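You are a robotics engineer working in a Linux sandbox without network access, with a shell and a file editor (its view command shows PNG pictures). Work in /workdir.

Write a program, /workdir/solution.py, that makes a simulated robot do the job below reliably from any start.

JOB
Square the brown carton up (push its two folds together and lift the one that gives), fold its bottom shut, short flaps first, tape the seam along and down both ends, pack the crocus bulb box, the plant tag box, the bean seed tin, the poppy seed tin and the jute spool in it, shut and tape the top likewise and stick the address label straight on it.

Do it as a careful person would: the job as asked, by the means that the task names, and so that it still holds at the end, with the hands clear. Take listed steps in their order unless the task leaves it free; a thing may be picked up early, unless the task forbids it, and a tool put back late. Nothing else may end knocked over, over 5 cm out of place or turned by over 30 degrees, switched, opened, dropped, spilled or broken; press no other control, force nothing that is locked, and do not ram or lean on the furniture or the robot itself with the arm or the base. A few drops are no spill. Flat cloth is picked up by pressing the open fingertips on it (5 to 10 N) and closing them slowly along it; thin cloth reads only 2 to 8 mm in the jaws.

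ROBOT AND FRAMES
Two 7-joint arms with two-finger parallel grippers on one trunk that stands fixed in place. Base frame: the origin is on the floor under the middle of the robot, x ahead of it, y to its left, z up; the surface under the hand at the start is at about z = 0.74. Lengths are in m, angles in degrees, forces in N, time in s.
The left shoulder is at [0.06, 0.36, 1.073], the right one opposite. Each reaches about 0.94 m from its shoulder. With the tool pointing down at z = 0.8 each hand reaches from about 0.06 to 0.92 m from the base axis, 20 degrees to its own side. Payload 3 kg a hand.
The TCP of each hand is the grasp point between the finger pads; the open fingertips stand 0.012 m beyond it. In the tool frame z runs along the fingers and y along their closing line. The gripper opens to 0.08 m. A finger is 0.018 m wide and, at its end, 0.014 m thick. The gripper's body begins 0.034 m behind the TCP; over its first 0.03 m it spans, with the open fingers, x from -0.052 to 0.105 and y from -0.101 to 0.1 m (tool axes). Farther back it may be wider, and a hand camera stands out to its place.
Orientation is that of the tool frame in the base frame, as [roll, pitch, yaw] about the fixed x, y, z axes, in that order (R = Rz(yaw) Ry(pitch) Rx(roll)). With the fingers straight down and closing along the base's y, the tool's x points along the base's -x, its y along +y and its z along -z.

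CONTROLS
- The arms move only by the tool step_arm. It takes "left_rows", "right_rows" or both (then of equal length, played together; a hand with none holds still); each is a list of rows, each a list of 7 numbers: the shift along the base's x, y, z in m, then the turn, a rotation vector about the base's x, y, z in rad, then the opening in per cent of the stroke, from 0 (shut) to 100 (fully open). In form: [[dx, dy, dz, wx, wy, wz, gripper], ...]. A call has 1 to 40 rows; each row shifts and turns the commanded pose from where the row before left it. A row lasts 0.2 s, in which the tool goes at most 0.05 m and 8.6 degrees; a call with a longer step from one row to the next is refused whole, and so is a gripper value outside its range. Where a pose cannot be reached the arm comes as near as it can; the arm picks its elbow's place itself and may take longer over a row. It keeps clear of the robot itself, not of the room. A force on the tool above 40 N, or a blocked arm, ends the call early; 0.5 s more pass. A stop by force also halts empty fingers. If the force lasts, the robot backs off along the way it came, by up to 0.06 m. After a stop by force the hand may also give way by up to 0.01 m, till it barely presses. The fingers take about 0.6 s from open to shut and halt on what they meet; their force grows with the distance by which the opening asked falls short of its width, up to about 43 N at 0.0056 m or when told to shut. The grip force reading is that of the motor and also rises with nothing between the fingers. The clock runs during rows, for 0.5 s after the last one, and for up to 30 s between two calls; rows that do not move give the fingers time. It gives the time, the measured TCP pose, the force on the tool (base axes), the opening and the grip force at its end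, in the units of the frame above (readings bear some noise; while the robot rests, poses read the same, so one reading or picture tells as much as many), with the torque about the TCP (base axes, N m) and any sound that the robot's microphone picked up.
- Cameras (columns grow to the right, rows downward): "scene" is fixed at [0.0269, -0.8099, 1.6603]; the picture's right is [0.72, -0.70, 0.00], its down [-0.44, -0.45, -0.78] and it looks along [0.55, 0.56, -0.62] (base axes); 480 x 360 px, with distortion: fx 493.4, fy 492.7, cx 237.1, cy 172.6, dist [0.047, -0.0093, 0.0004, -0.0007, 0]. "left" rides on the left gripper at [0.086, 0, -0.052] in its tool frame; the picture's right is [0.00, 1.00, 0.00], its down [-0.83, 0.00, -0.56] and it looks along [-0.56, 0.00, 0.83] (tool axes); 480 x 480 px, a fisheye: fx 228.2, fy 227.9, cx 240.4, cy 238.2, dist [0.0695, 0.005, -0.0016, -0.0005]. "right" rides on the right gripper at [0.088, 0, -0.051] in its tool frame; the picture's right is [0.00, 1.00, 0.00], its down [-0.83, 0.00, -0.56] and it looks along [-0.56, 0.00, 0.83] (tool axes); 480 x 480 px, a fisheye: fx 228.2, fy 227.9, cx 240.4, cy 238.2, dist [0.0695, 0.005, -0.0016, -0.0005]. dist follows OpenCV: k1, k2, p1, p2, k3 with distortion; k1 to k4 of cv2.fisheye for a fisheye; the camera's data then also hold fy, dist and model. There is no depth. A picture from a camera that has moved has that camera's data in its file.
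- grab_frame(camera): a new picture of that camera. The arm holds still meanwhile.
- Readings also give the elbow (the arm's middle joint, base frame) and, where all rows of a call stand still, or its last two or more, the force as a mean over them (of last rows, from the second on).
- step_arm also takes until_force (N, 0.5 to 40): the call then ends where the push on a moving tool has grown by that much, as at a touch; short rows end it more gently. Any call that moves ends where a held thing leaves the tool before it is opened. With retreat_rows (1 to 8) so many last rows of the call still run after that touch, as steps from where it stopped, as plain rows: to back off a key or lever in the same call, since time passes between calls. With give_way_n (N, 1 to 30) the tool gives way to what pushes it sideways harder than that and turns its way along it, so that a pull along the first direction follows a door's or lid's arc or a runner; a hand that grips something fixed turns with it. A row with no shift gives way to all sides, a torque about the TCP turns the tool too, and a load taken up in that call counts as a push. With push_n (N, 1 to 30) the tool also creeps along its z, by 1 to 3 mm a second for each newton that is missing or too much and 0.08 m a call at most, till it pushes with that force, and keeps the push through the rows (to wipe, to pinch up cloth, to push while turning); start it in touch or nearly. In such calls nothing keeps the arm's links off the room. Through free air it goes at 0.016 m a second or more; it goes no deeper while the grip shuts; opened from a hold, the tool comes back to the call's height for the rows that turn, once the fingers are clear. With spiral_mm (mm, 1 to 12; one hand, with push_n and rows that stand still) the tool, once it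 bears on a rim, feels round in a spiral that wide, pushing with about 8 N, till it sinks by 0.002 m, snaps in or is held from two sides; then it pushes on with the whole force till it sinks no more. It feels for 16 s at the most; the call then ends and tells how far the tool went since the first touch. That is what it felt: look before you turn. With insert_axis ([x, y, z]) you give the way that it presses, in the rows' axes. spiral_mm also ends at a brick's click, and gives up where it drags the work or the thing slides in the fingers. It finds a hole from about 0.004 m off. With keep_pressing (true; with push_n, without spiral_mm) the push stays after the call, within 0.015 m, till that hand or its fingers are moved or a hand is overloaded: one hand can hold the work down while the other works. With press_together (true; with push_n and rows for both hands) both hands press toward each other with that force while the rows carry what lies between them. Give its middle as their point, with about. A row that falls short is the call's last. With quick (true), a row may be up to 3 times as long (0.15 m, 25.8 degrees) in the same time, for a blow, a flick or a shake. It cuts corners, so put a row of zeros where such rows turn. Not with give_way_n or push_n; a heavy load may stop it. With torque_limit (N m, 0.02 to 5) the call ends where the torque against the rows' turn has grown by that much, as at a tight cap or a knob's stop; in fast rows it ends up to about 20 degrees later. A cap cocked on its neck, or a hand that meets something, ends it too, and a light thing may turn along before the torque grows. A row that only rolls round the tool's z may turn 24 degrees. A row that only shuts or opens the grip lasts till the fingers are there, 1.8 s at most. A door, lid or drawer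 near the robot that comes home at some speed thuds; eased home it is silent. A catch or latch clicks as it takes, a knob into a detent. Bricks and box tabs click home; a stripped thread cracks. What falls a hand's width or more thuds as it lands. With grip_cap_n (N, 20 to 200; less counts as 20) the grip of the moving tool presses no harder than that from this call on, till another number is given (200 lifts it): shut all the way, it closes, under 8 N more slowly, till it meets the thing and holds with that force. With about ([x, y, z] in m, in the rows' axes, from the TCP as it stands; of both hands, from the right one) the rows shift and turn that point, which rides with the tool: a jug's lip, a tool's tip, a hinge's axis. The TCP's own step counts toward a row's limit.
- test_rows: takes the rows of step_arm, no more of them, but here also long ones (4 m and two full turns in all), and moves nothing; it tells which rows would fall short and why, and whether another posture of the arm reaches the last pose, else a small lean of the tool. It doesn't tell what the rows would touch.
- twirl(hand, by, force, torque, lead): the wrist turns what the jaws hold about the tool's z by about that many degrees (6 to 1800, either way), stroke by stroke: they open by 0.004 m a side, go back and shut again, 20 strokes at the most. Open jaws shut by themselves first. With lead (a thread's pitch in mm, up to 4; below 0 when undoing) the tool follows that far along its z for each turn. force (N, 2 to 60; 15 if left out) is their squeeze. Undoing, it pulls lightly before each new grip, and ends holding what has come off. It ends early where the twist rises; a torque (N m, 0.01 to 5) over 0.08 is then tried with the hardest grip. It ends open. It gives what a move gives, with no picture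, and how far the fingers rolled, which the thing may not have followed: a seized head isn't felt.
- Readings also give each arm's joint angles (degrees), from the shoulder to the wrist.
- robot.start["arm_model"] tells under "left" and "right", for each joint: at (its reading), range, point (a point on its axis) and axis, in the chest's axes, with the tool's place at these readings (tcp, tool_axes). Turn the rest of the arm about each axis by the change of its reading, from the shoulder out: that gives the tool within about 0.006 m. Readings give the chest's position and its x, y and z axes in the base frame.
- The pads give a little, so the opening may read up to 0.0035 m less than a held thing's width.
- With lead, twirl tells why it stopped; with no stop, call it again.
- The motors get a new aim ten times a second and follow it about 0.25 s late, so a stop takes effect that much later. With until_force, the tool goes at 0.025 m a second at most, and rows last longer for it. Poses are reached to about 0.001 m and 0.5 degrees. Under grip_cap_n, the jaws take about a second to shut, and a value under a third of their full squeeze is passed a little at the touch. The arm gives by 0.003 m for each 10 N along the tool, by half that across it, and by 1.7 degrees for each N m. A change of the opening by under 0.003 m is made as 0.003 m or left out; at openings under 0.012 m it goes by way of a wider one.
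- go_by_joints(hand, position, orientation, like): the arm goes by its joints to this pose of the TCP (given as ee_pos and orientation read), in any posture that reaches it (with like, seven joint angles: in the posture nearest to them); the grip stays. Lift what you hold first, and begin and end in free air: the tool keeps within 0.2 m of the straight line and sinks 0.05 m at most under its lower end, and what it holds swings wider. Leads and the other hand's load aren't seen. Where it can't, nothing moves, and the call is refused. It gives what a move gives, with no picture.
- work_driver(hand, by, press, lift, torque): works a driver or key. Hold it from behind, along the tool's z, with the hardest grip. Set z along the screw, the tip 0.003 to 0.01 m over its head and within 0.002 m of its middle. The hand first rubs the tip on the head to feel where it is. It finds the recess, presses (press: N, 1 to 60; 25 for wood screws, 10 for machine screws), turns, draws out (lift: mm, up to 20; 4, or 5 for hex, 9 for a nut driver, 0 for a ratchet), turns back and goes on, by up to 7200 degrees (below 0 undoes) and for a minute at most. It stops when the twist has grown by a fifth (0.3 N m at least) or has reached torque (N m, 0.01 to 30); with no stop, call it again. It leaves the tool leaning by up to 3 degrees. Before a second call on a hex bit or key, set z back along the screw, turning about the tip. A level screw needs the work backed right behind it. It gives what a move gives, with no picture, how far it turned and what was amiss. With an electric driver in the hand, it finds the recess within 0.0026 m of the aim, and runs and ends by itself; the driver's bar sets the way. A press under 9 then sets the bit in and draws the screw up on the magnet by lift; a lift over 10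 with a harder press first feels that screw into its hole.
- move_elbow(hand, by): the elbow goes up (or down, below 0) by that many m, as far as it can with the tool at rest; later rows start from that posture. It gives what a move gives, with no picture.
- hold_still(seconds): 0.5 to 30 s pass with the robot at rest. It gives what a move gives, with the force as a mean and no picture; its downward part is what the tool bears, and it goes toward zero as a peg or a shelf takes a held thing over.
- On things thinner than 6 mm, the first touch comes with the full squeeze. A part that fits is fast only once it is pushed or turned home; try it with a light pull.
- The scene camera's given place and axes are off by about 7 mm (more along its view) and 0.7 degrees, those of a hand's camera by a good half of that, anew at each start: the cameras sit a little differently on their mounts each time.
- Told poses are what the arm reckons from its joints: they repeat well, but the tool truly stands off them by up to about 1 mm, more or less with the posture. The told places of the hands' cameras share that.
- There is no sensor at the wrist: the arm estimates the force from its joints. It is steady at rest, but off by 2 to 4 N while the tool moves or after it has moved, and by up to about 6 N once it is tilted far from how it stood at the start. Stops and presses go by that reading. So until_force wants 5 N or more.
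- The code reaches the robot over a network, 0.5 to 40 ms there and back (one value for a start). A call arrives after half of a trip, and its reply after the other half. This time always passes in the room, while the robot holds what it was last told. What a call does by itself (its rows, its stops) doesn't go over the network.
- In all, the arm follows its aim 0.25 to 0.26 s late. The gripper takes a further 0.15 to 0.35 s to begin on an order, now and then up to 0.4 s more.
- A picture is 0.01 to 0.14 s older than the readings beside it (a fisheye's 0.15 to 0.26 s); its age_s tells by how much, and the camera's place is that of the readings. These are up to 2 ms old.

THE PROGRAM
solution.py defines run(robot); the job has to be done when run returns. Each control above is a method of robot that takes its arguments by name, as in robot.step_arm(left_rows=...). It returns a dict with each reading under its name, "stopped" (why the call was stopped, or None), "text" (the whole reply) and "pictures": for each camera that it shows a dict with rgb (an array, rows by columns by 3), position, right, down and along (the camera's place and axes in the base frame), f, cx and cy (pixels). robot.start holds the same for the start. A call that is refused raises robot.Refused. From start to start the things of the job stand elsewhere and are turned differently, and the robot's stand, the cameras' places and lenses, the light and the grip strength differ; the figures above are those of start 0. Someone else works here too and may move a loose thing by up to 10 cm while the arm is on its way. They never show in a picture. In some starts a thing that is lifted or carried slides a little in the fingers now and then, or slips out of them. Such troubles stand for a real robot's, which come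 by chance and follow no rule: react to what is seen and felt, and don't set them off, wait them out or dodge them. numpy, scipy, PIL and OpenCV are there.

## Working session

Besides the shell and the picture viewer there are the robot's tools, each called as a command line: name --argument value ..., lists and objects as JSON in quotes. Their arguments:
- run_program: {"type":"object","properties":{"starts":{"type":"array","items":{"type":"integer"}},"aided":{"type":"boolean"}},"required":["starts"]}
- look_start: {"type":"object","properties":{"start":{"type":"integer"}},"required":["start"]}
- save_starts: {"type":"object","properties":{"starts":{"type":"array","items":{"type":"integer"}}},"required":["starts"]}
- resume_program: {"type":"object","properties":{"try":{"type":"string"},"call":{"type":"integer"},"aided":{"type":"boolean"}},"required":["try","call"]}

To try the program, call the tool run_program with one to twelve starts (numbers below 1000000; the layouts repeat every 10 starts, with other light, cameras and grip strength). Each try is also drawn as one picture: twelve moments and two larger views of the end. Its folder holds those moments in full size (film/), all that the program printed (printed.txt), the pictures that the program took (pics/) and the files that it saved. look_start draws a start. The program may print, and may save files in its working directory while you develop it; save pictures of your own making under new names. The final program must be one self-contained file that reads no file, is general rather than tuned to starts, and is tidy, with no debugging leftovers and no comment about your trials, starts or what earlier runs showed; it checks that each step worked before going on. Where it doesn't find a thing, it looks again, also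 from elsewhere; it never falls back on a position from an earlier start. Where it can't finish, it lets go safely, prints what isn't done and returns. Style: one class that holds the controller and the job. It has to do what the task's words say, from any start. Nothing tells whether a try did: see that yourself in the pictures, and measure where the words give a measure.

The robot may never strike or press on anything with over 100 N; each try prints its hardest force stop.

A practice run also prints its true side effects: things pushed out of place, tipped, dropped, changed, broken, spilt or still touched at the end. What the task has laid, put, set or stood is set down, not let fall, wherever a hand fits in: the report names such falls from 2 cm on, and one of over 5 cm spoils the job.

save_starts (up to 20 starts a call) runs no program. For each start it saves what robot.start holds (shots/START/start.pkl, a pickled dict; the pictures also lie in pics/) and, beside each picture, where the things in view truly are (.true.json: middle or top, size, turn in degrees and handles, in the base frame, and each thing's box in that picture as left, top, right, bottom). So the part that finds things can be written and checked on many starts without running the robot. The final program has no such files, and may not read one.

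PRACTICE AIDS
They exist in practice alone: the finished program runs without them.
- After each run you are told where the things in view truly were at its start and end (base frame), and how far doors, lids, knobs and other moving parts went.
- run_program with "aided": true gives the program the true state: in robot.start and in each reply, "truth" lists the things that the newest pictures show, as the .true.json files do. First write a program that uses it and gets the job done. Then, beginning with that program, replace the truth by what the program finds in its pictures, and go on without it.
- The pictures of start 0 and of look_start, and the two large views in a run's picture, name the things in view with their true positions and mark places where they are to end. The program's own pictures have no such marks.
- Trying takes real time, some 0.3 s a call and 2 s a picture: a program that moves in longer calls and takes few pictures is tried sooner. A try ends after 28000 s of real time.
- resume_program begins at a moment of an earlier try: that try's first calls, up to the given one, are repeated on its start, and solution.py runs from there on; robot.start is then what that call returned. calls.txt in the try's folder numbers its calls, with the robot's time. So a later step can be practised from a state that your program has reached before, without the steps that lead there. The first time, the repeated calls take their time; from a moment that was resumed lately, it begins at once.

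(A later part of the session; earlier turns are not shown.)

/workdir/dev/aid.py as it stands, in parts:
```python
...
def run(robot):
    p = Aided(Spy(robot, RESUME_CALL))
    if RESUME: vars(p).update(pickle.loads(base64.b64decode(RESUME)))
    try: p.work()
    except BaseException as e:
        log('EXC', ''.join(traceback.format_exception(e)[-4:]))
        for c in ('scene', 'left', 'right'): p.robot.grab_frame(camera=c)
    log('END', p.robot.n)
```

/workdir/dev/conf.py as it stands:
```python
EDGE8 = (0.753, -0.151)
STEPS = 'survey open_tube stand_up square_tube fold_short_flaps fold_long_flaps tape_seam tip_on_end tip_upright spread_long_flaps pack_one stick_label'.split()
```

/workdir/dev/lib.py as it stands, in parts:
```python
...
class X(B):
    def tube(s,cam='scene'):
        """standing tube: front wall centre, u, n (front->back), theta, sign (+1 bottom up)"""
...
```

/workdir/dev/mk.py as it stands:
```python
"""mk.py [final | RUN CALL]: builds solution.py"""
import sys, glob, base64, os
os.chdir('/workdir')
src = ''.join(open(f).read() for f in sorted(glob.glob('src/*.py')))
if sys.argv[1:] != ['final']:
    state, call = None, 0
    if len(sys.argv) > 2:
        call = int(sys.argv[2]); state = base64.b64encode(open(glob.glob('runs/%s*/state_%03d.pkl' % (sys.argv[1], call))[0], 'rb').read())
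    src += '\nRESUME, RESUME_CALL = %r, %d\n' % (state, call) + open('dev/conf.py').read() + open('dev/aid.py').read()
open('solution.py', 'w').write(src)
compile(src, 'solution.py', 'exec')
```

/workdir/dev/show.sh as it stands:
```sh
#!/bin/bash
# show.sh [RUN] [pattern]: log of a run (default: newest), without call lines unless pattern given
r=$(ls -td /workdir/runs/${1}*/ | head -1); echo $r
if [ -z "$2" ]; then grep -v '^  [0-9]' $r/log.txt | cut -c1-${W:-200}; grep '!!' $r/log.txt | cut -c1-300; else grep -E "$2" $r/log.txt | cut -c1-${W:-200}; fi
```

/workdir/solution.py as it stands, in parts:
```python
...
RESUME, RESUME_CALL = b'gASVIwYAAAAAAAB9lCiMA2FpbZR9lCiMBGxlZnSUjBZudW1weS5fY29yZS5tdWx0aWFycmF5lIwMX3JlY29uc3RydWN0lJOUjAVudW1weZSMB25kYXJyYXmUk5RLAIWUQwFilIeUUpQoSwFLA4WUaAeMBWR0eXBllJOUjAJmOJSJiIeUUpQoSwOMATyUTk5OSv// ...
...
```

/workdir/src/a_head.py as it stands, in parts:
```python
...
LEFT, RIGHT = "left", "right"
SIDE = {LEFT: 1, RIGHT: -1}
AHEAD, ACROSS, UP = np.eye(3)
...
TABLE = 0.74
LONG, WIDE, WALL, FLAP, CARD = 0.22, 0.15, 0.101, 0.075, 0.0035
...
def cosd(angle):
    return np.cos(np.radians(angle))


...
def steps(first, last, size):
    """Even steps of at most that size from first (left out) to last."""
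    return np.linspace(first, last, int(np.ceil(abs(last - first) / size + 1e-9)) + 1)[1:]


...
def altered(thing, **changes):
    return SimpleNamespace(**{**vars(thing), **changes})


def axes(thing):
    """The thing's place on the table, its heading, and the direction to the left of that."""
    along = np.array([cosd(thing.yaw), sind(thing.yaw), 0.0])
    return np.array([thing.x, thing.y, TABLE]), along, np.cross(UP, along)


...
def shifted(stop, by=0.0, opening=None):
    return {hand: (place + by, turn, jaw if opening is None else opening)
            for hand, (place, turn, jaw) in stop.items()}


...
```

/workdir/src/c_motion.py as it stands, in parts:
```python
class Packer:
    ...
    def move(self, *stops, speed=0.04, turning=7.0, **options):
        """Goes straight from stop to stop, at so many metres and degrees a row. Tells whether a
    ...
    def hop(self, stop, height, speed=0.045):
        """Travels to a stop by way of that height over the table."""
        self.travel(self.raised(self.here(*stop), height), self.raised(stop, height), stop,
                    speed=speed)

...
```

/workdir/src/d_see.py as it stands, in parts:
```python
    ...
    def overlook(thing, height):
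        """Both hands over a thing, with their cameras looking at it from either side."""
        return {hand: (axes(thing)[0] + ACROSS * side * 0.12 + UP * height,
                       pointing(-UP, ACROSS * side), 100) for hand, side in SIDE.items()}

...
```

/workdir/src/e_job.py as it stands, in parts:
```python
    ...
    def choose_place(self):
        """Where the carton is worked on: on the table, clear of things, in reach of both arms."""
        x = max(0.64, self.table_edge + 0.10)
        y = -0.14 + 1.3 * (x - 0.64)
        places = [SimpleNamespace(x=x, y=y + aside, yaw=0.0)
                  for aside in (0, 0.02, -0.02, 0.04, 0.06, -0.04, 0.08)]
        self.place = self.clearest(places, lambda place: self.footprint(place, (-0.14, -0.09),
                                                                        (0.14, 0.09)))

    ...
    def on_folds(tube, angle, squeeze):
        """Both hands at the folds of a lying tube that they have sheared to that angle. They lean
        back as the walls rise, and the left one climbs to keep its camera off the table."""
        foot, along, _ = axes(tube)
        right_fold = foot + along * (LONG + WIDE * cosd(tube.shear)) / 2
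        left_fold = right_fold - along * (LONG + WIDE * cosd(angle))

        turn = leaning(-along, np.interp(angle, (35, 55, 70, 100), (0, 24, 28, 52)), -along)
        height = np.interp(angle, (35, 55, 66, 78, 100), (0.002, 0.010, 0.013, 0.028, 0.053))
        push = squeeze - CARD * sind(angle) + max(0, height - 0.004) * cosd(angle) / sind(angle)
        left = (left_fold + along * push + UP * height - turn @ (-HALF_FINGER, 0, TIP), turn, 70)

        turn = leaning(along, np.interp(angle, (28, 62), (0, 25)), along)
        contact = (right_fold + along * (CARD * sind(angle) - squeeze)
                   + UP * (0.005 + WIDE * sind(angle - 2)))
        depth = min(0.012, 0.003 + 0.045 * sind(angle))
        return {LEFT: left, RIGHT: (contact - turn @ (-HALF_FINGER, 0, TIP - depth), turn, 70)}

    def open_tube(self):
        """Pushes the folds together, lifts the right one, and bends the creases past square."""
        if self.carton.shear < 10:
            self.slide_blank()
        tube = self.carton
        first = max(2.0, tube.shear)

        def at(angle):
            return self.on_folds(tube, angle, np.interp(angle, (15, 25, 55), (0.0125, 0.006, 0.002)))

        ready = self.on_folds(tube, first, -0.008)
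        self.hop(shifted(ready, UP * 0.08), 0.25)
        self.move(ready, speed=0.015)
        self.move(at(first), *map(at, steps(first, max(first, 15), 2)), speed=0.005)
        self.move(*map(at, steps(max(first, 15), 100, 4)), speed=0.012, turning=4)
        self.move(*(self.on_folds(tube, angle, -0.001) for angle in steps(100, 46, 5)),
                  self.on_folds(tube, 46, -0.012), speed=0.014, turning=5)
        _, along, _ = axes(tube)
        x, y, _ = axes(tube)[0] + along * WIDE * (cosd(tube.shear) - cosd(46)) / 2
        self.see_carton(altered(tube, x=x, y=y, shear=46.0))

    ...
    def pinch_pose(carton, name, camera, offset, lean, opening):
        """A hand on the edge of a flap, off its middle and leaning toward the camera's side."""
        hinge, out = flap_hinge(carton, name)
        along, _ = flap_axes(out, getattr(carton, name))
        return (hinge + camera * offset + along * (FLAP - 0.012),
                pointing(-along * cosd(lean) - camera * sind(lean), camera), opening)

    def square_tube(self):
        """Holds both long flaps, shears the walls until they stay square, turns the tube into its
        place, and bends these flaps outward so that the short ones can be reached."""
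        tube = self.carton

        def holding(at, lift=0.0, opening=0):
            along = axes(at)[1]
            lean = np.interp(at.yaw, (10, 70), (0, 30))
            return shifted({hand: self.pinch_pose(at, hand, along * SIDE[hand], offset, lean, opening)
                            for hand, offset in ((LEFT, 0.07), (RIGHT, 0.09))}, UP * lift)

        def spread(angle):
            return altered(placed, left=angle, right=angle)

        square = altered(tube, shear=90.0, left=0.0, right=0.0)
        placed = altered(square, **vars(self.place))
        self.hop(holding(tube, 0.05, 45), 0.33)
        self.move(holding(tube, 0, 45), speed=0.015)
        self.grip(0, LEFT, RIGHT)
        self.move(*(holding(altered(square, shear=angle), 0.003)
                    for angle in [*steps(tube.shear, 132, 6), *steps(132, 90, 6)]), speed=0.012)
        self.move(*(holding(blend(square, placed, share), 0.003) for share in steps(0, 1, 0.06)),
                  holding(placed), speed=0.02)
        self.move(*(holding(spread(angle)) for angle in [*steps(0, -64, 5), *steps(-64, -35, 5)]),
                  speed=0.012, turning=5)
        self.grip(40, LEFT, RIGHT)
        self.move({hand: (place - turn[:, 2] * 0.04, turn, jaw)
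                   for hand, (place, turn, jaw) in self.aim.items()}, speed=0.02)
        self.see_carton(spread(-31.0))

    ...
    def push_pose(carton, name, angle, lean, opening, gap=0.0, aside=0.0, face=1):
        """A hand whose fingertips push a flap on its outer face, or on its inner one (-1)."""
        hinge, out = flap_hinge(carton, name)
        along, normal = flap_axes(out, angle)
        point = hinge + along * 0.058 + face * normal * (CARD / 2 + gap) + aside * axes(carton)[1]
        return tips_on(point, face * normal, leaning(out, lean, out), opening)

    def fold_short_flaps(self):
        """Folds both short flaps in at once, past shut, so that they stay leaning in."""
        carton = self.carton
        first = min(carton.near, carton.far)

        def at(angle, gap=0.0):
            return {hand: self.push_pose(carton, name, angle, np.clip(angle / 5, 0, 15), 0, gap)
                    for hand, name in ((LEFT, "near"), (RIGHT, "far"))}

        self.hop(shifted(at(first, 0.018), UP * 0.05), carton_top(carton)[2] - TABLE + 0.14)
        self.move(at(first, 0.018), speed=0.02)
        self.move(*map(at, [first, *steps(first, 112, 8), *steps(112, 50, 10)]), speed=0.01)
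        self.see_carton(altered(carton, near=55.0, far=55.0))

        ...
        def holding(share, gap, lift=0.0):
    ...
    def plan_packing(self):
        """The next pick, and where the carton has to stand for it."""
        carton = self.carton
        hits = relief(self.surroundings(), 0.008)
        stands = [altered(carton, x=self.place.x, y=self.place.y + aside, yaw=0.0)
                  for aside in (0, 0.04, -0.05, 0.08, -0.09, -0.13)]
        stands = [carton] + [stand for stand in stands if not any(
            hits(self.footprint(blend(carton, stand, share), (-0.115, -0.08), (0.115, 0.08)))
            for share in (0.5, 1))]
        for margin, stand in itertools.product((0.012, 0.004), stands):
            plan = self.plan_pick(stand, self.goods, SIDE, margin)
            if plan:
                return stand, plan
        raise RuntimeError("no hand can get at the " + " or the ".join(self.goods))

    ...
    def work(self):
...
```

resume_program --try "044_start6" --call 8 --aided true

```text
start 6: the program ran to its end; ended at 53 s after 18 calls; force stops 0; side effects: none; picture: runs/045_start6/film.png
truly, at the start (base frame, m): brown carton middle [0.626, -0.173, 0.742], turned -84.0 degrees; crocus bulb box middle [0.869, -0.008, 0.76], turned -49.0 degrees; brown carton inside top [0.582, -0.178, 0.818], turned -84.0 degrees; plant tag box middle [0.745, 0.189, 0.752], turned 18.0 degrees; bean seed tin middle [0.597, 0.163, 0.756], turned 68.0 degrees; poppy seed tin middle [0.841, 0.138, 0.754], turned 164.0 degrees; jute spool middle [0.836, -0.171, 0.76], turned 46.0 degrees; address label middle [0.922, -0.396, 0.815], turned -90.0 degrees; brown carton back bottom flap middle [0.554, -0.332, 0.751], turned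 to 0.0 degrees (shut 90.0, open 0.0); brown carton front bottom flap middle [0.538, -0.183, 0.742], turned to 0.0 degrees (shut 90.0, open 0.0); brown carton left bottom flap middle [0.538, -0.147, 0.748], turned to 0.0 degrees (shut 90.0, open 0.0); brown carton back wall middle [0.642, -0.322, 0.751], turned to 178.0 degrees (shut 90.0, open 0.0); brown carton left top flap middle [0.707, -0.129, 0.748], turned to 0.0 degrees (shut 90.0, open 0.0); brown carton left wall middle [0.622, -0.138, 0.748], turned to 2.0 degrees (shut 90.0, open 0.0); brown carton right wall middle [0.646, -0.357, 0.744], turned to 2.0 degrees (shut 90.0, open 0.0); brown carton front top flap middle [0.714, -0.163, 0.742], turned to 0.0 degrees (shut 90.0, open 0.0)
truly, at the end (base frame, m): brown carton middle [0.57, -0.276, 0.866], turned -81.0 degrees; crocus bulb box middle [0.869, -0.008, 0.76], turned -49.0 degrees; brown carton inside top [0.646, -0.264, 0.911], turned -81.0 degrees; plant tag box middle [0.745, 0.189, 0.752], turned 18.0 degrees; bean seed tin middle [0.597, 0.163, 0.756], turned 68.0 degrees; poppy seed tin middle [0.841, 0.138, 0.754], turned 164.0 degrees; jute spool middle [0.836, -0.171, 0.76], turned 46.0 degrees; address label middle [0.922, -0.396, 0.815], turned -90.0 degrees; brown carton right bottom flap middle [0.652, -0.425, 0.951], turned to -0.0 degrees (shut 90.0, open 0.0); brown carton back bottom flap middle [0.703, -0.354, 0.955], turned to -1.4 degrees (shut 90.0, open 0.0); brown carton left bottom flap middle [0.621, -0.204, 0.951], turned to 0.0 degrees (shut 90.0, open 0.0); brown carton front bottom flap middle [0.571, -0.276, 0.955], turned to 0.2 degrees (shut 90.0, open 0.0); brown carton right wall middle [0.652, -0.425, 0.866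], turned to 49.8 degrees (shut 90.0, open 0.0); brown carton left wall middle [0.621, -0.204, 0.866], turned to 49.8 degrees (shut 90.0, open 0.0); brown carton back wall middle [0.702, -0.354, 0.866], turned to 130.2 degrees (shut 90.0, open 0.0); brown carton right top flap middle [0.652, -0.425, 0.782], turned to 0.0 degrees (shut 90.0, open 0.0)
truly, parts that move: brown carton back bottom flap turns from 90 (shut) to 0 (open) degrees: 0 at the start, -4.6 to 0 on the way, -1.4 at the end; brown carton front bottom flap turns from 90 (shut) to 0 (open) degrees: 0 at the start, 0 to 0.2 on the way, 0.2 at the end; brown carton left bottom flap turns from 90 (shut) to 0 (open) degrees: 0 at the start, 0 to 0 on the way, 0 at the end; brown carton back wall turns from 90 (shut) to 0 (open) degrees: 178 at the start, 68.9 to 178 on the way, 130.2 at the end; brown carton left top flap turns from 90 (shut) to 0 (open) degrees: 0 at the start, 0 to 0 on the way, 0 at the end; brown carton left wall turns from 90 (shut) to 0 (open) degrees: 2 at the start, 2 to 111.1 on the way, 49.8 at the end; brown carton right wall turns from 90 (shut) to 0 (open) degrees: 2 at the start, 2 to 111.1 on the way, 49.8 at the end; brown carton front top flap turns from 90 (shut) to 0 (open) degrees: 0 at the start, 0 to 0 on the way, 0 at the end
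```

```bash
cd /workdir; dev/show.sh
```

```text
/workdir/runs/045_start6/
STEP open_tube call 8
SEE x=0.6398 y=-0.3088 yaw=-83.8 shear=46.6 stance=lying taped=False right=0.2 far=-0.0 left=0.0 near=0.0 res 0.0008  off 3.4 -38.5 -0.1
STEP stand_up call 16
EXC   File "solution.py", line 366, in see_carton
    self.travel(self.raised(self.here(*SIDE), top + 0.04),
    ~~~~~~~~~~~^^^^^^^^^^^^^^^^^^^^^^^^^^^^^^^^^^^^^^^^^^^
                self.overlook(guess, max(0.28, top + 0.13)))
                ^^^^^^^^^^^^^^^^^^^^^^^^^^^^^^^^^^^^^^^^^^^^
  File "solution.py", line 327, in travel
    self.move(*path, speed=speed, turning=8.3)
    ~~~~~~~~~^^^^^^^^^^^^^^^^^^^^^^^^^^^^^^^^^
  File "solution.py", line 304, in move
    raise RuntimeError(f"a move ended early ({stopped or 'out of reach'})")
RuntimeError: a move ended early (out of reach)

END 26
  23 see_carton:366 t53 l [640,-137,1112] F[-2,-1,1] w80.0 j[36,58,17,23,-15,100,-35] | r [648,-413,1111] F[0,1,1] w80.0 j[12,7,-19,105,5,70,-78] !! ['left hand out of reach, approached as far as the arm can: row 24 (row 24: the arm is stretched; short by 0.004 m and 1.0 degrees)']
```

```bash
cd /workdir; python3 - <<'EOF'
p='/workdir/src/d_see.py'; s=open(p).read()
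s=s.replace('''        return {hand: (axes(thing)[0] + ACROSS * side * 0.12 + UP * height,
''','''        middle = np.clip(axes(thing)[0], (0.6, -0.21, TABLE), (0.66, 0.1, TABLE))
        return {hand: (middle + ACROSS * side * 0.12 + UP * height,
''')
open(p,'w').write(s)
p='/workdir/src/e_job.py'; s=open(p).read()
s=s.replace('''        _, along, _ = axes(tube)
        x, y, _ = axes(tube)[0] + along * WIDE * (cosd(tube.shear) - cosd(46)) / 2
''','''        foot, along, _ = axes(tube)
        x, y, _ = foot + along * (0.03 + WIDE * (cosd(tube.shear) - cosd(46)) / 2)
''')
open(p,'w').write(s)
EOF
python3 dev/mk.py 045 16
```

```text
(no output)
```

resume_program --try "045_start6" --call 16 --aided true

```text
start 6: the program ran to its end; ended at 92 s after 26 calls; force stops 1, the hardest at 48 N; side effects: seed carton right bottom is still touched; seed carton left bottom is still touched; seed carton back bottom is still touched; seed carton front bottom is still touched; picture: runs/046_start6/film.png
truly, at the start (base frame, m): brown carton middle [0.626, -0.173, 0.742], turned -84.0 degrees; crocus bulb box middle [0.869, -0.008, 0.76], turned -49.0 degrees; brown carton inside top [0.582, -0.178, 0.818], turned -84.0 degrees; plant tag box middle [0.745, 0.189, 0.752], turned 18.0 degrees; bean seed tin middle [0.597, 0.163, 0.756], turned 68.0 degrees; poppy seed tin middle [0.841, 0.138, 0.754], turned 164.0 degrees; jute spool middle [0.836, -0.171, 0.76], turned 46.0 degrees; address label middle [0.922, -0.396, 0.815], turned -90.0 degrees; brown carton back bottom flap middle [0.554, -0.332, 0.751], turned to 0.0 degrees (shut 90.0, open 0.0); brown carton front bottom flap middle [0.538, -0.183, 0.742], turned to 0.0 degrees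 (shut 90.0, open 0.0); brown carton left bottom flap middle [0.538, -0.147, 0.748], turned to 0.0 degrees (shut 90.0, open 0.0); brown carton back wall middle [0.642, -0.322, 0.751], turned to 178.0 degrees (shut 90.0, open 0.0); brown carton left top flap middle [0.707, -0.129, 0.748], turned to 0.0 degrees (shut 90.0, open 0.0); brown carton left wall middle [0.622, -0.138, 0.748], turned to 2.0 degrees (shut 90.0, open 0.0); brown carton right wall middle [0.646, -0.357, 0.744], turned to 2.0 degrees (shut 90.0, open 0.0); brown carton front top flap middle [0.714, -0.163, 0.742], turned to 0.0 degrees (shut 90.0, open 0.0)
truly, at the end (base frame, m): brown carton middle [0.664, -0.073, 0.866], turned -132.0 degrees; crocus bulb box middle [0.869, -0.008, 0.76], turned -49.0 degrees; brown carton inside top [0.722, -0.126, 0.909], turned -132.0 degrees; plant tag box middle [0.745, 0.189, 0.752], turned 18.0 degrees; bean seed tin middle [0.597, 0.163, 0.756], turned 68.0 degrees; poppy seed tin middle [0.841, 0.138, 0.754], turned 164.0 degrees; jute spool middle [0.836, -0.171, 0.76], turned 46.0 degrees; address label middle [0.922, -0.396, 0.815], turned -90.0 degrees; brown carton left bottom flap middle [0.708, -0.062, 0.951], turned to 4.4 degrees (shut 90.0, open 0.0); brown carton right bottom flap middle [0.56, -0.224, 0.951], turned to 2.6 degrees (shut 90.0, open 0.0); brown carton front bottom flap middle [0.648, -0.058, 0.947], turned to -39.9 degrees (shut 90.0, open 0.0); brown carton back bottom flap middle [0.62, -0.228, 0.945], turned to -38.4 degrees (shut 90.0, open 0.0); brown carton back wall middle [0.601, -0.21, 0.865], turned to 163.7 degrees (shut 90.0, open 0.0); brown carton left wall middle [0.709, -0.061, 0.866], turned to 16.3 degrees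 (shut 90.0, open 0.0); brown carton right wall middle [0.557, -0.222, 0.866], turned to 16.3 degrees (shut 90.0, open 0.0); brown carton left top flap middle [0.708, -0.06, 0.781], turned to -1.3 degrees (shut 90.0, open 0.0)
truly, parts that move: brown carton back bottom flap turns from 90 (shut) to 0 (open) degrees: 0 at the start, -39.5 to 4.1 on the way, -38.4 at the end; brown carton front bottom flap turns from 90 (shut) to 0 (open) degrees: 0 at the start, -40.1 to 0.2 on the way, -39.9 at the end; brown carton left bottom flap turns from 90 (shut) to 0 (open) degrees: 0 at the start, -3.6 to 5.2 on the way, 4.4 at the end; brown carton back wall turns from 90 (shut) to 0 (open) degrees: 178 at the start, 68.9 to 178 on the way, 163.7 at the end; brown carton left top flap turns from 90 (shut) to 0 (open) degrees: 0 at the start, -1.3 to 0 on the way, -1.3 at the end; brown carton left wall turns from 90 (shut) to 0 (open) degrees: 2 at the start, 2 to 111.1 on the way, 16.3 at the end; brown carton right wall turns from 90 (shut) to 0 (open) degrees: 2 at the start, 2 to 111.1 on the way, 16.3 at the end; brown carton front top flap turns from 90 (shut) to 0 (open) degrees: 0 at the start, -0.7 to 7.1 on the way, 0.1 at the end
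```

```bash
cd /workdir; dev/show.sh; dev/show.sh '' '^  [0-9]' | tail -22
```

```text
/workdir/runs/046_start6/
STEP stand_up call 16
SEE x=0.6361 y=-0.3141 yaw=98.9 shear=49.5 stance=upright taped=False right=-1.4 far=0.0 left=0.2 near=-0.0 res 0.0015  off -3.9 -5.4 2.7
STEP square_tube call 25
SEE x=0.6341 y=-0.1377 yaw=1.4 shear=81.0 stance=upright taped=False right=-28.2 far=-1.1 left=-28.3 near=-0.4 res 0.0020  off -5.9 2.3 1.4
STEP fold_short_flaps call 36
EXC   File "solution.py", line 1054, in g
    try: return f(s, *a, **k)
                ~^^^^^^^^^^^^
  File "solution.py", line 568, in fold_short_flaps
    self.move(*map(at, [first, *steps(first, 112, 8), *steps(112, 50, 10)]), speed=0.01)
    ~~~~~~~~~^^^^^^^^^^^^^^^^^^^^^^^^^^^^^^^^^^^^^^^^^^^^^^^^^^^^^^^^^^^^^^^^^^^^^^^^^^^
  File "solution.py", line 304, in move
    raise RuntimeError(f"a move ended early ({stopped or 'out of reach'})")
RuntimeError: a move ended early (stopped in row 17 (right hand): the force on the tool passed its limit at 48 N (the readings are from after the stop); the commanded pose is now the measured one)

END 42
  39 fold_short_flaps:568 t92 l [574,-154,949] F[-2,0,8] w0.0 j[33,33,15,96,-23,40,53] | r [697,-126,947] F[4,6,8] w9.4 j[-31,83,93,79,-69,97,-123] !! ['stopped in row 17 (right hand): the force on the tool passed its limit at 48 N (the readings are from after the stop); the commanded pose is now th
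/workdir/runs/046_start6/
  17 stand_up:499 t36 l [640,219,1061] F[-1,0,1] w80.0 j[8,9,5,109,-1,62,14] | r [484,-347,860] F[-1,2,0] w48.1 j[20,21,-34,162,136,92,-82] 
  18 stand_up:501 t38 r [527,-321,854] F[0,2,0] w48.1 j[22,24,-29,156,143,88,-79] 
  19 stand_up:502 t39 r [527,-320,854] F[0,2,0] w3.2 j[23,24,-30,156,144,89,-79] 
  20 stand_up:503 t44 r [696,-302,980] F[-1,2,3] w3.2 j[22,27,-27,98,38,71,61] 
  21 stand_up:504 t46 r [696,-303,978] F[0,1,1] w28.3 j[22,28,-27,98,38,71,61] 
  22 stand_up:505 t47 r [696,-303,1028] F[2,1,0] w28.3 j[22,24,-28,95,36,76,64] 
  23 see_carton:367 t53 l [640,-90,1121] F[-1,-1,1] w80.0 j[25,39,22,56,-13,87,-47] | r [641,-330,1121] F[0,2,1] w80.0 j[17,4,-15,106,1,70,-88] 
  26 square_tube:533 t56 l [560,-207,1028] F[-2,-1,2] w36.6 j[20,32,31,94,4,34,-40] | r [718,-442,1030] F[0,2,1] w36.1 j[-2,32,-18,81,35,86,-125] 
  27 square_tube:534 t57 l [560,-207,980] F[0,-2,4] w36.6 j[21,36,30,96,3,28,-41] | r [719,-444,999] F[0,3,37] w36.3 j[-2,34,-17,82,35,84,-126] 
  28 square_tube:535 t60 l [560,-206,978] F[0,-2,2] w3.2 j[22,36,30,96,3,28,-40] | r [720,-443,999] F[0,3,33] w2.5 j[-2,33,-17,83,36,82,-127] 
  29 square_tube:536 t65 l [548,-259,989] F[-1,-2,11] w3.2 j[28,40,27,87,0,32,-35] | r [727,-386,994] F[-6,13,24] w3.0 j[2,32,-16,86,38,78,-124] 
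  30 square_tube:538 t70 l [710,-64,981] F[-2,-3,4] w3.2 j[16,55,34,53,-28,78,-137] | r [554,-217,992] F[2,-2,24] w2.8 j[31,0,-15,132,-1,48,16] 
  31 square_tube:540 t74 l [711,-25,968] F[0,6,5] w3.2 j[-14,51,52,88,-9,42,-154] | r [553,-258,975] F[-2,-6,16] w2.8 j[28,1,-25,135,48,53,-30] 
  32 square_tube:542 t75 l [710,-28,967] F[-2,0,2] w32.2 j[-14,51,52,88,-8,42,-154] | r [552,-254,968] F[0,1,2] w31.7 j[28,2,-25,135,48,52,-30] 
  33 square_tube:543 t76 l [711,-5,999] F[0,0,1] w32.2 j[-18,47,55,90,-7,44,-155] | r [551,-277,1000] F[0,2,0] w31.7 j[26,-2,-26,134,43,56,-27] 
  34 see_carton:367 t80 l [640,-21,1117] F[-1,0,0] w80.0 j[11,29,30,75,-14,80,-49] | r [641,-260,1118] F[0,1,0] w80.0 j[28,6,-20,105,2,70,-82] 
  37 fold_short_flaps:566 t86 l [493,-137,1032] F[-3,0,2] w0.0 j[29,23,23,95,-10,64,47] | r [776,-139,1032] F[-1,2,1] w0.0 j[-15,56,60,62,-46,84,-137] 
  38 fold_short_flaps:567 t87 l [494,-137,981] F[0,0,0] w0.0 j[30,26,22,99,-11,58,48] | r [776,-139,982] F[-1,1,1] w0.0 j[-16,57,59,67,-47,79,-136] 
  39 fold_short_flaps:568 t92 l [574,-154,949] F[-2,0,8] w0.0 j[33,33,15,96,-23,40,53] | r [697,-126,947] F[4,6,8] w9.4 j[-31,83,93,79,-69,97,-123] !! ['stopped in row 17 (right hand): the force on th
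```

```bash
cd /workdir; python3 - <<'EOF'
p='/workdir/src/e_job.py'; s=open(p).read()
s=s.replace('''            lean = np.interp(at.yaw, (10, 70), (0, 30))
            return shifted({hand: self.pinch_pose(at, hand, along * SIDE[hand], offset, lean, opening)
                            for hand, offset in ((LEFT, 0.07), (RIGHT, 0.09))}, UP * lift)
''','''            lean = np.interp(at.yaw, (10, 70), (0, 30))
            return shifted({hand: self.pinch_pose(at, hand, along * side, 0.067, lean, opening)
                            for hand, side in SIDE.items()}, UP * lift)
''').replace('''        self.hop(holding(tube, 0.05, 45), 0.33)
        self.move(holding(tube, 0, 45), speed=0.015)''','''        self.hop(holding(tube, 0.05, 35), 0.33)
        self.move(holding(tube, 0, 35), speed=0.015)''')
open(p,'w').write(s)
EOF
python3 dev/mk.py 046 25
```

```text
(no output)
```

resume_program --try "046_start6" --call 25 --aided true

```text
start 6: the program ran to its end; ended at 87 s after 17 calls; force stops 0; side effects: seed carton left bottom is still touched; seed carton right bottom is still touched; picture: runs/047_start6/film.png
truly, at the start (base frame, m): brown carton middle [0.626, -0.173, 0.742], turned -84.0 degrees; crocus bulb box middle [0.869, -0.008, 0.76], turned -49.0 degrees; brown carton inside top [0.582, -0.178, 0.818], turned -84.0 degrees; plant tag box middle [0.745, 0.189, 0.752], turned 18.0 degrees; bean seed tin middle [0.597, 0.163, 0.756], turned 68.0 degrees; poppy seed tin middle [0.841, 0.138, 0.754], turned 164.0 degrees; jute spool middle [0.836, -0.171, 0.76], turned 46.0 degrees; address label middle [0.922, -0.396, 0.815], turned -90.0 degrees; brown carton back bottom flap middle [0.554, -0.332, 0.751],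 turned to 0.0 degrees (shut 90.0, open 0.0); brown carton front bottom flap middle [0.538, -0.183, 0.742], turned to 0.0 degrees (shut 90.0, open 0.0); brown carton left bottom flap middle [0.538, -0.147, 0.748], turned to 0.0 degrees (shut 90.0, open 0.0); brown carton back wall middle [0.642, -0.322, 0.751], turned to 178.0 degrees (shut 90.0, open 0.0); brown carton left top flap middle [0.707, -0.129, 0.748], turned to 0.0 degrees (shut 90.0, open 0.0); brown carton left wall middle [0.622, -0.138, 0.748], turned to 2.0 degrees (shut 90.0, open 0.0); brown carton right wall middle [0.646, -0.357, 0.744], turned to 2.0 degrees (shut 90.0, open 0.0); brown carton front top flap middle [0.714, -0.163, 0.742], turned to 0.0 degrees (shut 90.0, open 0.0)
truly, at the end (base frame, m): brown carton middle [0.644, -0.055, 0.866], turned -174.0 degrees; crocus bulb box middle [0.869, -0.008, 0.76], turned -49.0 degrees; plant tag box middle [0.745, 0.189, 0.752], turned 18.0 degrees; bean seed tin middle [0.597, 0.163, 0.756], turned 68.0 degrees; poppy seed tin middle [0.841, 0.138, 0.754], turned 164.0 degrees; jute spool middle [0.836, -0.171, 0.76], turned 46.0 degrees; address label middle [0.922, -0.396, 0.815], turned -90.0 degrees; brown carton right bottom flap middle [0.525, -0.143, 0.951], turned to 2.0 degrees (shut 90.0, open 0.0); brown carton left bottom flap middle [0.745, -0.12, 0.951], turned to 2.1 degrees (shut 90.0, open 0.0); brown carton right wall middle [0.524, -0.143, 0.866], turned to 76.9 degrees (shut 90.0, open 0.0); brown carton left wall middle [0.746, -0.12, 0.866], turned to 76.9 degrees (shut 90.0, open 0.0); brown carton back bottom flap middle [0.628, -0.226, 0.951], turned to -28.3 degrees (shut 90.0, open 0.0); brown carton front bottom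 flap middle [0.642, -0.037, 0.951], turned to -28.4 degrees (shut 90.0, open 0.0); brown carton back wall middle [0.626, -0.208, 0.866], turned to 103.1 degrees (shut 90.0, open 0.0); brown carton right top flap middle [0.524, -0.143, 0.782], turned to 0.0 degrees (shut 90.0, open 0.0); brown carton left top flap middle [0.746, -0.12, 0.782], turned to 0.0 degrees (shut 90.0, open 0.0)
truly, parts that move: brown carton back bottom flap turns from 90 (shut) to 0 (open) degrees: 0 at the start, -35 to 0.4 on the way, -28.3 at the end; brown carton front bottom flap turns from 90 (shut) to 0 (open) degrees: 0 at the start, -35.3 to 0.2 on the way, -28.4 at the end; brown carton left bottom flap turns from 90 (shut) to 0 (open) degrees: 0 at the start, -0.7 to 2.1 on the way, 2.1 at the end; brown carton back wall turns from 90 (shut) to 0 (open) degrees: 178 at the start, 89.9 to 178 on the way, 103.1 at the end; brown carton left top flap turns from 90 (shut) to 0 (open) degrees: 0 at the start, 0 to 0 on the way, 0 at the end; brown carton left wall turns from 90 (shut) to 0 (open) degrees: 2 at the start, 2 to 90.1 on the way, 76.9 at the end; brown carton right wall turns from 90 (shut) to 0 (open) degrees: 2 at the start, 2 to 90.1 on the way, 76.9 at the end; brown carton front top flap turns from 90 (shut) to 0 (open) degrees: 0 at the start, 0 to 1.2 on the way, 1 at the end
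```

```bash
cd /workdir; dev/show.sh; dev/show.sh '' '^  [0-9]' | tail -32
```

```text
/workdir/runs/047_start6/
STEP square_tube call 25
SEE x=0.6351 y=-0.1395 yaw=0.5 shear=83.2 stance=upright taped=False right=-28.3 far=-0.7 left=-28.4 near=-0.0 res 0.0020  off -4.9 0.5 0.5
STEP fold_short_flaps call 36
EXC   File "solution.py", line 1054, in g
    try: return f(s, *a, **k)
                ~^^^^^^^^^^^^
  File "solution.py", line 568, in fold_short_flaps
    self.move(*map(at, [first, *steps(first, 112, 8), *steps(112, 50, 10)]), speed=0.01)
    ~~~~~~~~~^^^^^^^^^^^^^^^^^^^^^^^^^^^^^^^^^^^^^^^^^^^^^^^^^^^^^^^^^^^^^^^^^^^^^^^^^^^
  File "solution.py", line 304, in move
    raise RuntimeError(f"a move ended early ({stopped or 'out of reach'})")
RuntimeError: a move ended early (out of reach)

END 42
  39 fold_short_flaps:568 t86 l [515,-140,982] F[-3,0,1] w0.0 j[30,28,22,94,-12,59,48] | r [753,-140,984] F[-1,2,0] w0.0 j[-26,71,83,72,-69,90,-129] !! ['left hand out of reach, approached as far as the arm can: row 3 (row 3: the arm would meet the other arm; short by 0.005 m and 1.0 degrees)']
/workdir/runs/047_start6/
  26 square_tube:533 t56 l [561,-210,1028] F[-2,-1,2] w28.5 j[21,32,31,94,3,33,-39] | r [715,-419,1029] F[0,2,1] w28.3 j[0,30,-17,84,35,84,-124] 
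  27 square_tube:534 t57 l [561,-210,978] F[0,0,2] w28.5 j[22,36,30,96,2,28,-40] | r [714,-419,979] F[0,2,-1] w28.3 j[0,32,-16,87,36,79,-126] 
  28 square_tube:535 t58 l [560,-210,978] F[0,-1,3] w3.2 j[22,36,30,96,2,28,-40] | r [714,-419,980] F[1,2,0] w3.2 j[0,32,-16,87,36,79,-126] 
  29 square_tube:536 t63 l [550,-260,982] F[-1,0,1] w3.2 j[29,41,27,87,-1,30,-35] | r [724,-368,983] F[-1,1,0] w3.2 j[4,31,-15,89,38,76,-124] 
  30 square_tube:538 t67 l [707,-64,978] F[-1,2,0] w3.2 j[15,55,34,54,-28,78,-137] | r [574,-217,980] F[-1,1,1] w3.2 j[35,4,-20,128,2,47,14] 
  31 square_tube:540 t72 l [707,-27,967] F[-1,0,4] w3.2 j[-15,51,53,89,-9,41,-153] | r [574,-254,969] F[0,2,2] w3.2 j[28,6,-25,130,49,54,-30] 
  32 square_tube:542 t73 l [708,-28,967] F[-1,1,4] w32.2 j[-15,51,53,89,-9,41,-153] | r [574,-254,969] F[0,1,1] w32.2 j[28,6,-25,130,49,54,-30] 
  33 square_tube:543 t74 l [708,-5,999] F[0,0,3] w32.2 j[-19,48,56,90,-7,44,-154] | r [574,-277,1001] F[2,2,0] w32.2 j[26,2,-27,130,44,58,-28] 
  34 see_carton:367 t78 l [640,-21,1116] F[-1,-2,0] w80.0 j[11,29,31,75,-15,80,-49] | r [642,-261,1118] F[0,1,2] w80.0 j[29,6,-20,104,2,70,-82] 
  37 fold_short_flaps:566 t83 l [494,-137,1032] F[-1,-2,0] w0.0 j[29,23,23,95,-10,64,48] | r [778,-142,1033] F[-2,2,3] w0.0 j[-14,54,57,62,-43,84,-140] 
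  38 fold_short_flaps:567 t84 l [495,-137,982] F[-1,-1,0] w0.0 j[30,26,22,98,-11,58,49] | r [777,-142,982] F[-1,2,1] w0.0 j[-15,56,56,67,-44,78,-138] 
  39 fold_short_flaps:568 t86 l [515,-140,982] F[-3,0,1] w0.0 j[30,28,22,94,-12,59,48] | r [753,-140,984] F[-1,2,0] w0.0 j[-26,71,83,72,-69,90,-129] !! ['left hand out of reach, approached as far as t
```

```bash
cd /workdir; for r in 023; do echo == $r; sed -n '/^def run/,$p' runs/${r}_start6/solution.py; cut -c1-150 runs/${r}_start6/log.txt | head -30; done
```

```text
== 023
def run(robot):
    b=X(robot); Z=0.74
    def path(W,**k): b.go([w[0] for w in W],[w[1] for w in W],**k)
    M,u,n,th=b.tube()
    def hands(f,off=0,dz=0,r=0.055):
        out=[]; tilt=min(15,f/5)
        for s in (-1,1):
            d=up*cosd(f)-s*u*sind(f); nn=s*u*cosd(f)+up*sind(f)
            R=frame(-up*cosd(tilt)-s*u*sind(tilt),x=s*u)
            c=A(M[0],M[1],Z+0.176+dz)+s*0.11*u+r*d+nn*(0.0035+off)
            e=min((R@A(x,0,0.012) for x in(-0.009,0.009)),key=lambda e:e@nn)
            out.append((c-R@A(0,0,0.012)+nn*(0.009*abs(R[:,0]@nn)),R,0))
        return out
    b.go(*hands(0,0.02,0.05)); b.go(*hands(0,0.02),v=0.02)
    prev=0
    for f in (30,60,85,100,115,128):
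        path([hands(x) for x in np.linspace(prev,f,5)[1:]],v=0.008); b.state(); prev=f
    path([hands(x) for x in np.linspace(prev,60,7)[1:]],v=0.008); b.state()
    b.go(*hands(60,0.02,0.06)); b.tube(); b.state(L)
  S: bb=-33 bw=91 fb=-33 lb=0 lw=88 rb=0 rt=0 rw=88 [('brown ', [0.635, -0.243, 0.866], -16.0, 90)]
  tube M [ 0.6584 -0.1699  0.866 ] yaw -16.0 th 88.2 sg 1.0 fresh
l t 135.7 [ 0.5215 -0.1307  1.0331] e [ 0.1 -0.1  0.1] 0.4 F [-0.8, 1.0, -0.9] w 0.0 [22, 27, 30, 91, -15, 66, 39]
r t 135.7 [ 0.7952 -0.2091  1.033 ] e [-0.2  0.  -0. ] 0.1 F [1.5, 1.5, 1.4] w 0.0 [-8, 46, 33, 63, -24, 78, -142]
l t 137.0 [ 0.5208 -0.1307  0.9823] e [-0.6 -0.1 -0.7] 0.4 F [-0.4, -0.5, 0.0] w 0.0 [23, 29, 29, 95, -16, 60, 40]
r t 137.0 [ 0.7955 -0.2092  0.984 ] e [ 0.1 -0.1  1. ] 0.1 F [-1.0, 1.8, 1.1] w 0.0 [-9, 47, 32, 67, -24, 72, -142]
l t 139.2 [ 0.5672 -0.1436  0.982 ] e [-1.7  0.6  1. ] 0.1 F [-4.8, 0.0, 3.4] w 0.0 [25, 34, 26, 88, -20, 57, 40]
r t 139.2 [ 0.7486 -0.1969  0.9834] e [ 0.7 -1.4  2.4] 0.4 F [2.8, 1.3, 1.4] w 0.0 [-17, 44, 42, 77, -26, 74, -138]
  S: bb=-33 bw=91 fb=-33 lb=26 lt=0 lw=88 rb=26 rw=88 [('brown ', [0.634, -0.244, 0.866], -16.0, 90)]
l t 141.2 [ 0.5901 -0.1511  0.9617] e [-3.  0.  1.] 0.6 F [-4.1, -1.1, 1.4] w 0.0 [26, 36, 23, 88, -25, 50, 43]
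r t 141.2 [ 0.7242 -0.1902  0.963 ] e [ 0.4 -1.6  2.3] 0.1 F [3.6, 1.1, 3.1] w 0.0 [-19, 46, 46, 78, -25, 78, -137]
  S: bb=-33 bw=90 fb=-33 lb=55 lt=0 lw=89 rb=54 rw=89 [('brown ', [0.634, -0.244, 0.866], -17.0, 90)]
l t 142.6 [ 0.6001 -0.1533  0.9404] e [-1.8  0.4  3. ] 0.4 F [-0.5, 0.8, 4.3] w 0.0 [26, 39, 23, 88, -30, 46, 46]
r t 142.6 [ 0.7149 -0.1861  0.9402] e [-0.  -0.   2.8] 0.4 F [-1.2, 1.0, 3.7] w 0.0 [-19, 48, 45, 79, -24, 78, -137]
  S: bb=-33 bw=90 fb=-33 lb=76 lt=0 lw=89 rb=76 rw=89 [('brown ', [0.636, -0.244, 0.866], -16.0, 90)]
l t 144.0 [ 0.6021 -0.1532  0.9283] e [-0.9  0.8  3.1] 0.3 F [1.9, -1.0, 5.8] w 0.0 [26, 40, 22, 88, -30, 44, 46]
r t 144.0 [ 0.7134 -0.1852  0.9274] e [-0.5  0.6  2.2] 0.3 F [-1.9, 1.7, 4.4] w 0.0 [-19, 48, 45, 80, -24, 77, -137]
  S: bb=-33 bw=90 fb=-33 lb=90 lw=89 rb=91 rt=0 rw=89 [('brown ', [0.636, -0.243, 0.866], -16.0, 90)]
l t 145.3 [ 0.601  -0.1526  0.9169] e [-0.4  0.9  4.1] 0.4 F [-0.8, 1.1, 5.7] w 0.0 [27, 41, 22, 89, -30, 43, 47]
r t 145.3 [ 0.7147 -0.1853  0.9159] e [-0.8  0.9  3.1] 0.4 F [-4.6, 0.8, 6.4] w 0.0 [-18, 49, 44, 80, -25, 75, -137]
  S: bb=-35 bw=90 fb=-33 lb=104 lw=89 rb=105 rt=0 rw=89 [('brown ', [0.636, -0.243, 0.866], -16.0, 90)]
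l t 146.7 [ 0.5978 -0.1519  0.9068] e [0.1 0.5 4.6] 0.4 F [2.3, -0.1, 6.1] w 0.0 [27, 41, 21, 90, -31, 41, 48]
r t 146.7 [ 0.718  -0.1862  0.9068] e [-1.2  1.1  4.6] 0.7 F [-5.6, 1.3, 8.8] w 0.0 [-18, 50, 44, 80, -25, 74, -137]
  S: bb=-44 bw=90 fb=-42 lb=117 lt=0 lw=89 rb=116 rw=89 [('brown ', [0.636, -0.243, 0.866], -16.0, 90)]
l t 150.4 [ 0.5905 -0.1508  0.9616] e [-2.6  0.3  0.9] 0.4 F [-0.5, -0.5, -2.6] w 0.0 [26, 37, 24, 88, -26, 50, 44]
r t 150.4 [ 0.7241 -0.1889  0.9609] e [ 0.3 -0.3  0.2] 0.3 F [-0.5, 1.4, 0.4] w 0.0 [-18, 46, 45, 79, -24, 77, -137]
  S: bb=-33 bw=91 fb=-33 lb=59 lw=88 rb=59 rt=0 rw=88 [('brown ', [0.636, -0.244, 0.866], -16.0, 90)]
l t 151.4 [ 0.5813 -0.1474  1.0389] e [-2.1  1.   0.9] 0.4 F [-0.6, -1.5, 0.9] w 0.0 [25, 30, 26, 86, -23, 58, 41]
r t 151.4 [ 0.7334 -0.1914  1.0379] e [-0.  -0.  -0.1] 0.3 F [-0.5, 2.1, 0.7] w 0.0 [-16, 44, 45, 69, -22, 88, -139]
  S: bb=-33 bw=91 fb=-33 lb=59 lw=88 rb=59 rt=0 rw=88 [('brown ', [0.636, -0.244, 0.866], -16.0, 90)]
```

```bash
cd /workdir; python3 - <<'EOF'
p='/workdir/src/e_job.py'; s=open(p).read()
s=s.replace('''            lean = np.interp(at.yaw, (10, 70), (0, 30))
            return shifted({hand: self.pinch_pose(at, hand, along * side, 0.067, lean, opening)
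                            for hand, side in SIDE.items()}, UP * lift)
''','''            return shifted({hand: self.pinch_pose(at, hand, along * SIDE[hand], 0.067,
                                                  np.interp(at.yaw, (0, 70), (lean, 33)), opening)
                            for hand, lean in ((LEFT, -10), (RIGHT, 0))}, UP * lift)
''').replace('''                    for angle in [*steps(tube.shear, 132, 6), *steps(132, 90, 6)]), speed=0.012)''','''                    for angle in [*steps(tube.shear, 140, 6), 140, 140, 140, *steps(140, 90, 6)]), speed=0.012)''')
s=s.replace("SimpleNamespace(x=x, y=y + aside, yaw=0.0)","SimpleNamespace(x=x, y=y + aside, yaw=-16.0)").replace("y=self.place.y + aside, yaw=0.0)","y=self.place.y + aside, yaw=self.place.yaw)")
s=s.replace('''        carton = self.carton
        first = min(carton.near, carton.far)

        def at(angle, gap=0.0):
            return {hand: self.push_pose(carton, name, angle, np.clip(angle / 5, 0, 15), 0, gap)''','''        carton = altered(self.carton, shear=90.0)
        first = min(carton.near, carton.far)

        def at(angle, gap=0.0):
            return {hand: self.push_pose(carton, name, angle, np.clip(angle / 5, 0, 15), 75, gap)''')
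s=s.replace("*steps(first, 112, 8), *steps(112, 50, 10)","*steps(first, 116, 8), *steps(116, 50, 10)")
open(p,'w').write(s)
p='/workdir/dev/aid.py'; s=open(p).read()
s=s.replace("    try: p.work()\n","    if RESUME: PATCH(p)\n    try: p.work()\n")
open(p,'w').write(s)
EOF
cat >> dev/conf.py <<'EOF'
def PATCH(p):
    p.place.yaw = -16.0
EOF
python3 dev/mk.py 046 25
```

```text
(no output)
```

resume_program --try "046_start6" --call 25 --aided true

```text
start 6: the program ran to its end; ended at 92 s after 17 calls; force stops 1, the hardest at 45 N; side effects: seed carton left bottom is still touched; seed carton right bottom is still touched; picture: runs/048_start6/film.png
truly, at the start (base frame, m): brown carton middle [0.626, -0.173, 0.742], turned -84.0 degrees; crocus bulb box middle [0.869, -0.008, 0.76], turned -49.0 degrees; brown carton inside top [0.582, -0.178, 0.818], turned -84.0 degrees; plant tag box middle [0.745, 0.189, 0.752], turned 18.0 degrees; bean seed tin middle [0.597, 0.163, 0.756], turned 68.0 degrees; poppy seed tin middle [0.841, 0.138, 0.754], turned 164.0 degrees; jute spool middle [0.836, -0.171, 0.76], turned 46.0 degrees; address label middle [0.922, -0.396, 0.815], turned -90.0 degrees; brown carton back bottom flap middle [0.554, -0.332, 0.751], turned to 0.0 degrees (shut 90.0, open 0.0); brown carton front bottom flap middle [0.538, -0.183, 0.742], turned to 0.0 degrees (shut 90.0, open 0.0); brown carton left bottom flap middle [0.538, -0.147, 0.748], turned to 0.0 degrees (shut 90.0, open 0.0); brown carton back wall middle [0.642, -0.322, 0.751], turned to 178.0 degrees (shut 90.0, open 0.0); brown carton left top flap middle [0.707, -0.129, 0.748], turned to 0.0 degrees (shut 90.0, open 0.0); brown carton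 left wall middle [0.622, -0.138, 0.748], turned to 2.0 degrees (shut 90.0, open 0.0); brown carton right wall middle [0.646, -0.357, 0.744], turned to 2.0 degrees (shut 90.0, open 0.0); brown carton front top flap middle [0.714, -0.163, 0.742], turned to 0.0 degrees (shut 90.0, open 0.0)
truly, at the end (base frame, m): brown carton middle [0.666, -0.069, 0.866], turned -160.0 degrees; crocus bulb box middle [0.869, -0.008, 0.76], turned -49.0 degrees; brown carton inside top [0.692, -0.141, 0.911], turned -160.0 degrees; plant tag box middle [0.745, 0.189, 0.752], turned 18.0 degrees; bean seed tin middle [0.597, 0.163, 0.756], turned 68.0 degrees; poppy seed tin middle [0.841, 0.138, 0.754], turned 164.0 degrees; jute spool middle [0.836, -0.171, 0.76], turned 46.0 degrees; address label middle [0.922, -0.396, 0.815], turned -90.0 degrees; brown carton left bottom flap middle [0.724, -0.097, 0.941], turned to 42.4 degrees (shut 90.0, open 0.0); brown carton right bottom flap middle [0.562, -0.187, 0.941], turned to 42.7 degrees (shut 90.0, open 0.0); brown carton front bottom flap middle [0.66, -0.051, 0.95], turned to -29.6 degrees (shut 90.0, open 0.0); brown carton back bottom flap middle [0.627, -0.233, 0.95], turned to -29.8 degrees (shut 90.0, open 0.0); brown carton right wall middle [0.538, -0.179, 0.866], turned to 51.6 degrees (shut 90.0, open 0.0); brown carton left wall middle [0.748, -0.105, 0.866], turned to 51.6 degrees (shut 90.0, open 0.0); brown carton back wall middle [0.62, -0.215, 0.866], turned to 128.4 degrees (shut 90.0, open 0.0); brown carton right top flap middle [0.538, -0.179, 0.782], turned to 0.0 degrees (shut 90.0, open 0.0)
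truly, parts that move: brown carton back bottom flap turns from 90 (shut) to 0 (open) degrees: 0 at the start, -35 to 0.4 on the way, -29.8 at the end; brown carton front bottom flap turns from 90 (shut) to 0 (open) degrees: 0 at the start, -34.7 to 0.3 on the way, -29.6 at the end; brown carton left bottom flap turns from 90 (shut) to 0 (open) degrees: 0 at the start, -1.1 to 42.4 on the way, 42.4 at the end; brown carton back wall turns from 90 (shut) to 0 (open) degrees: 178 at the start, 88.7 to 178 on the way, 128.4 at the end; brown carton left top flap turns from 90 (shut) to 0 (open) degrees: 0 at the start, 0 to 0 on the way, 0 at the end; brown carton left wall turns from 90 (shut) to 0 (open) degrees: 2 at the start, 2 to 91.3 on the way, 51.6 at the end; brown carton right wall turns from 90 (shut) to 0 (open) degrees: 2 at the start, 2 to 91.3 on the way, 51.6 at the end; brown carton front top flap turns from 90 (shut) to 0 (open) degrees: 0 at the start, 0 to 0.9 on the way, 0.9 at the end
```

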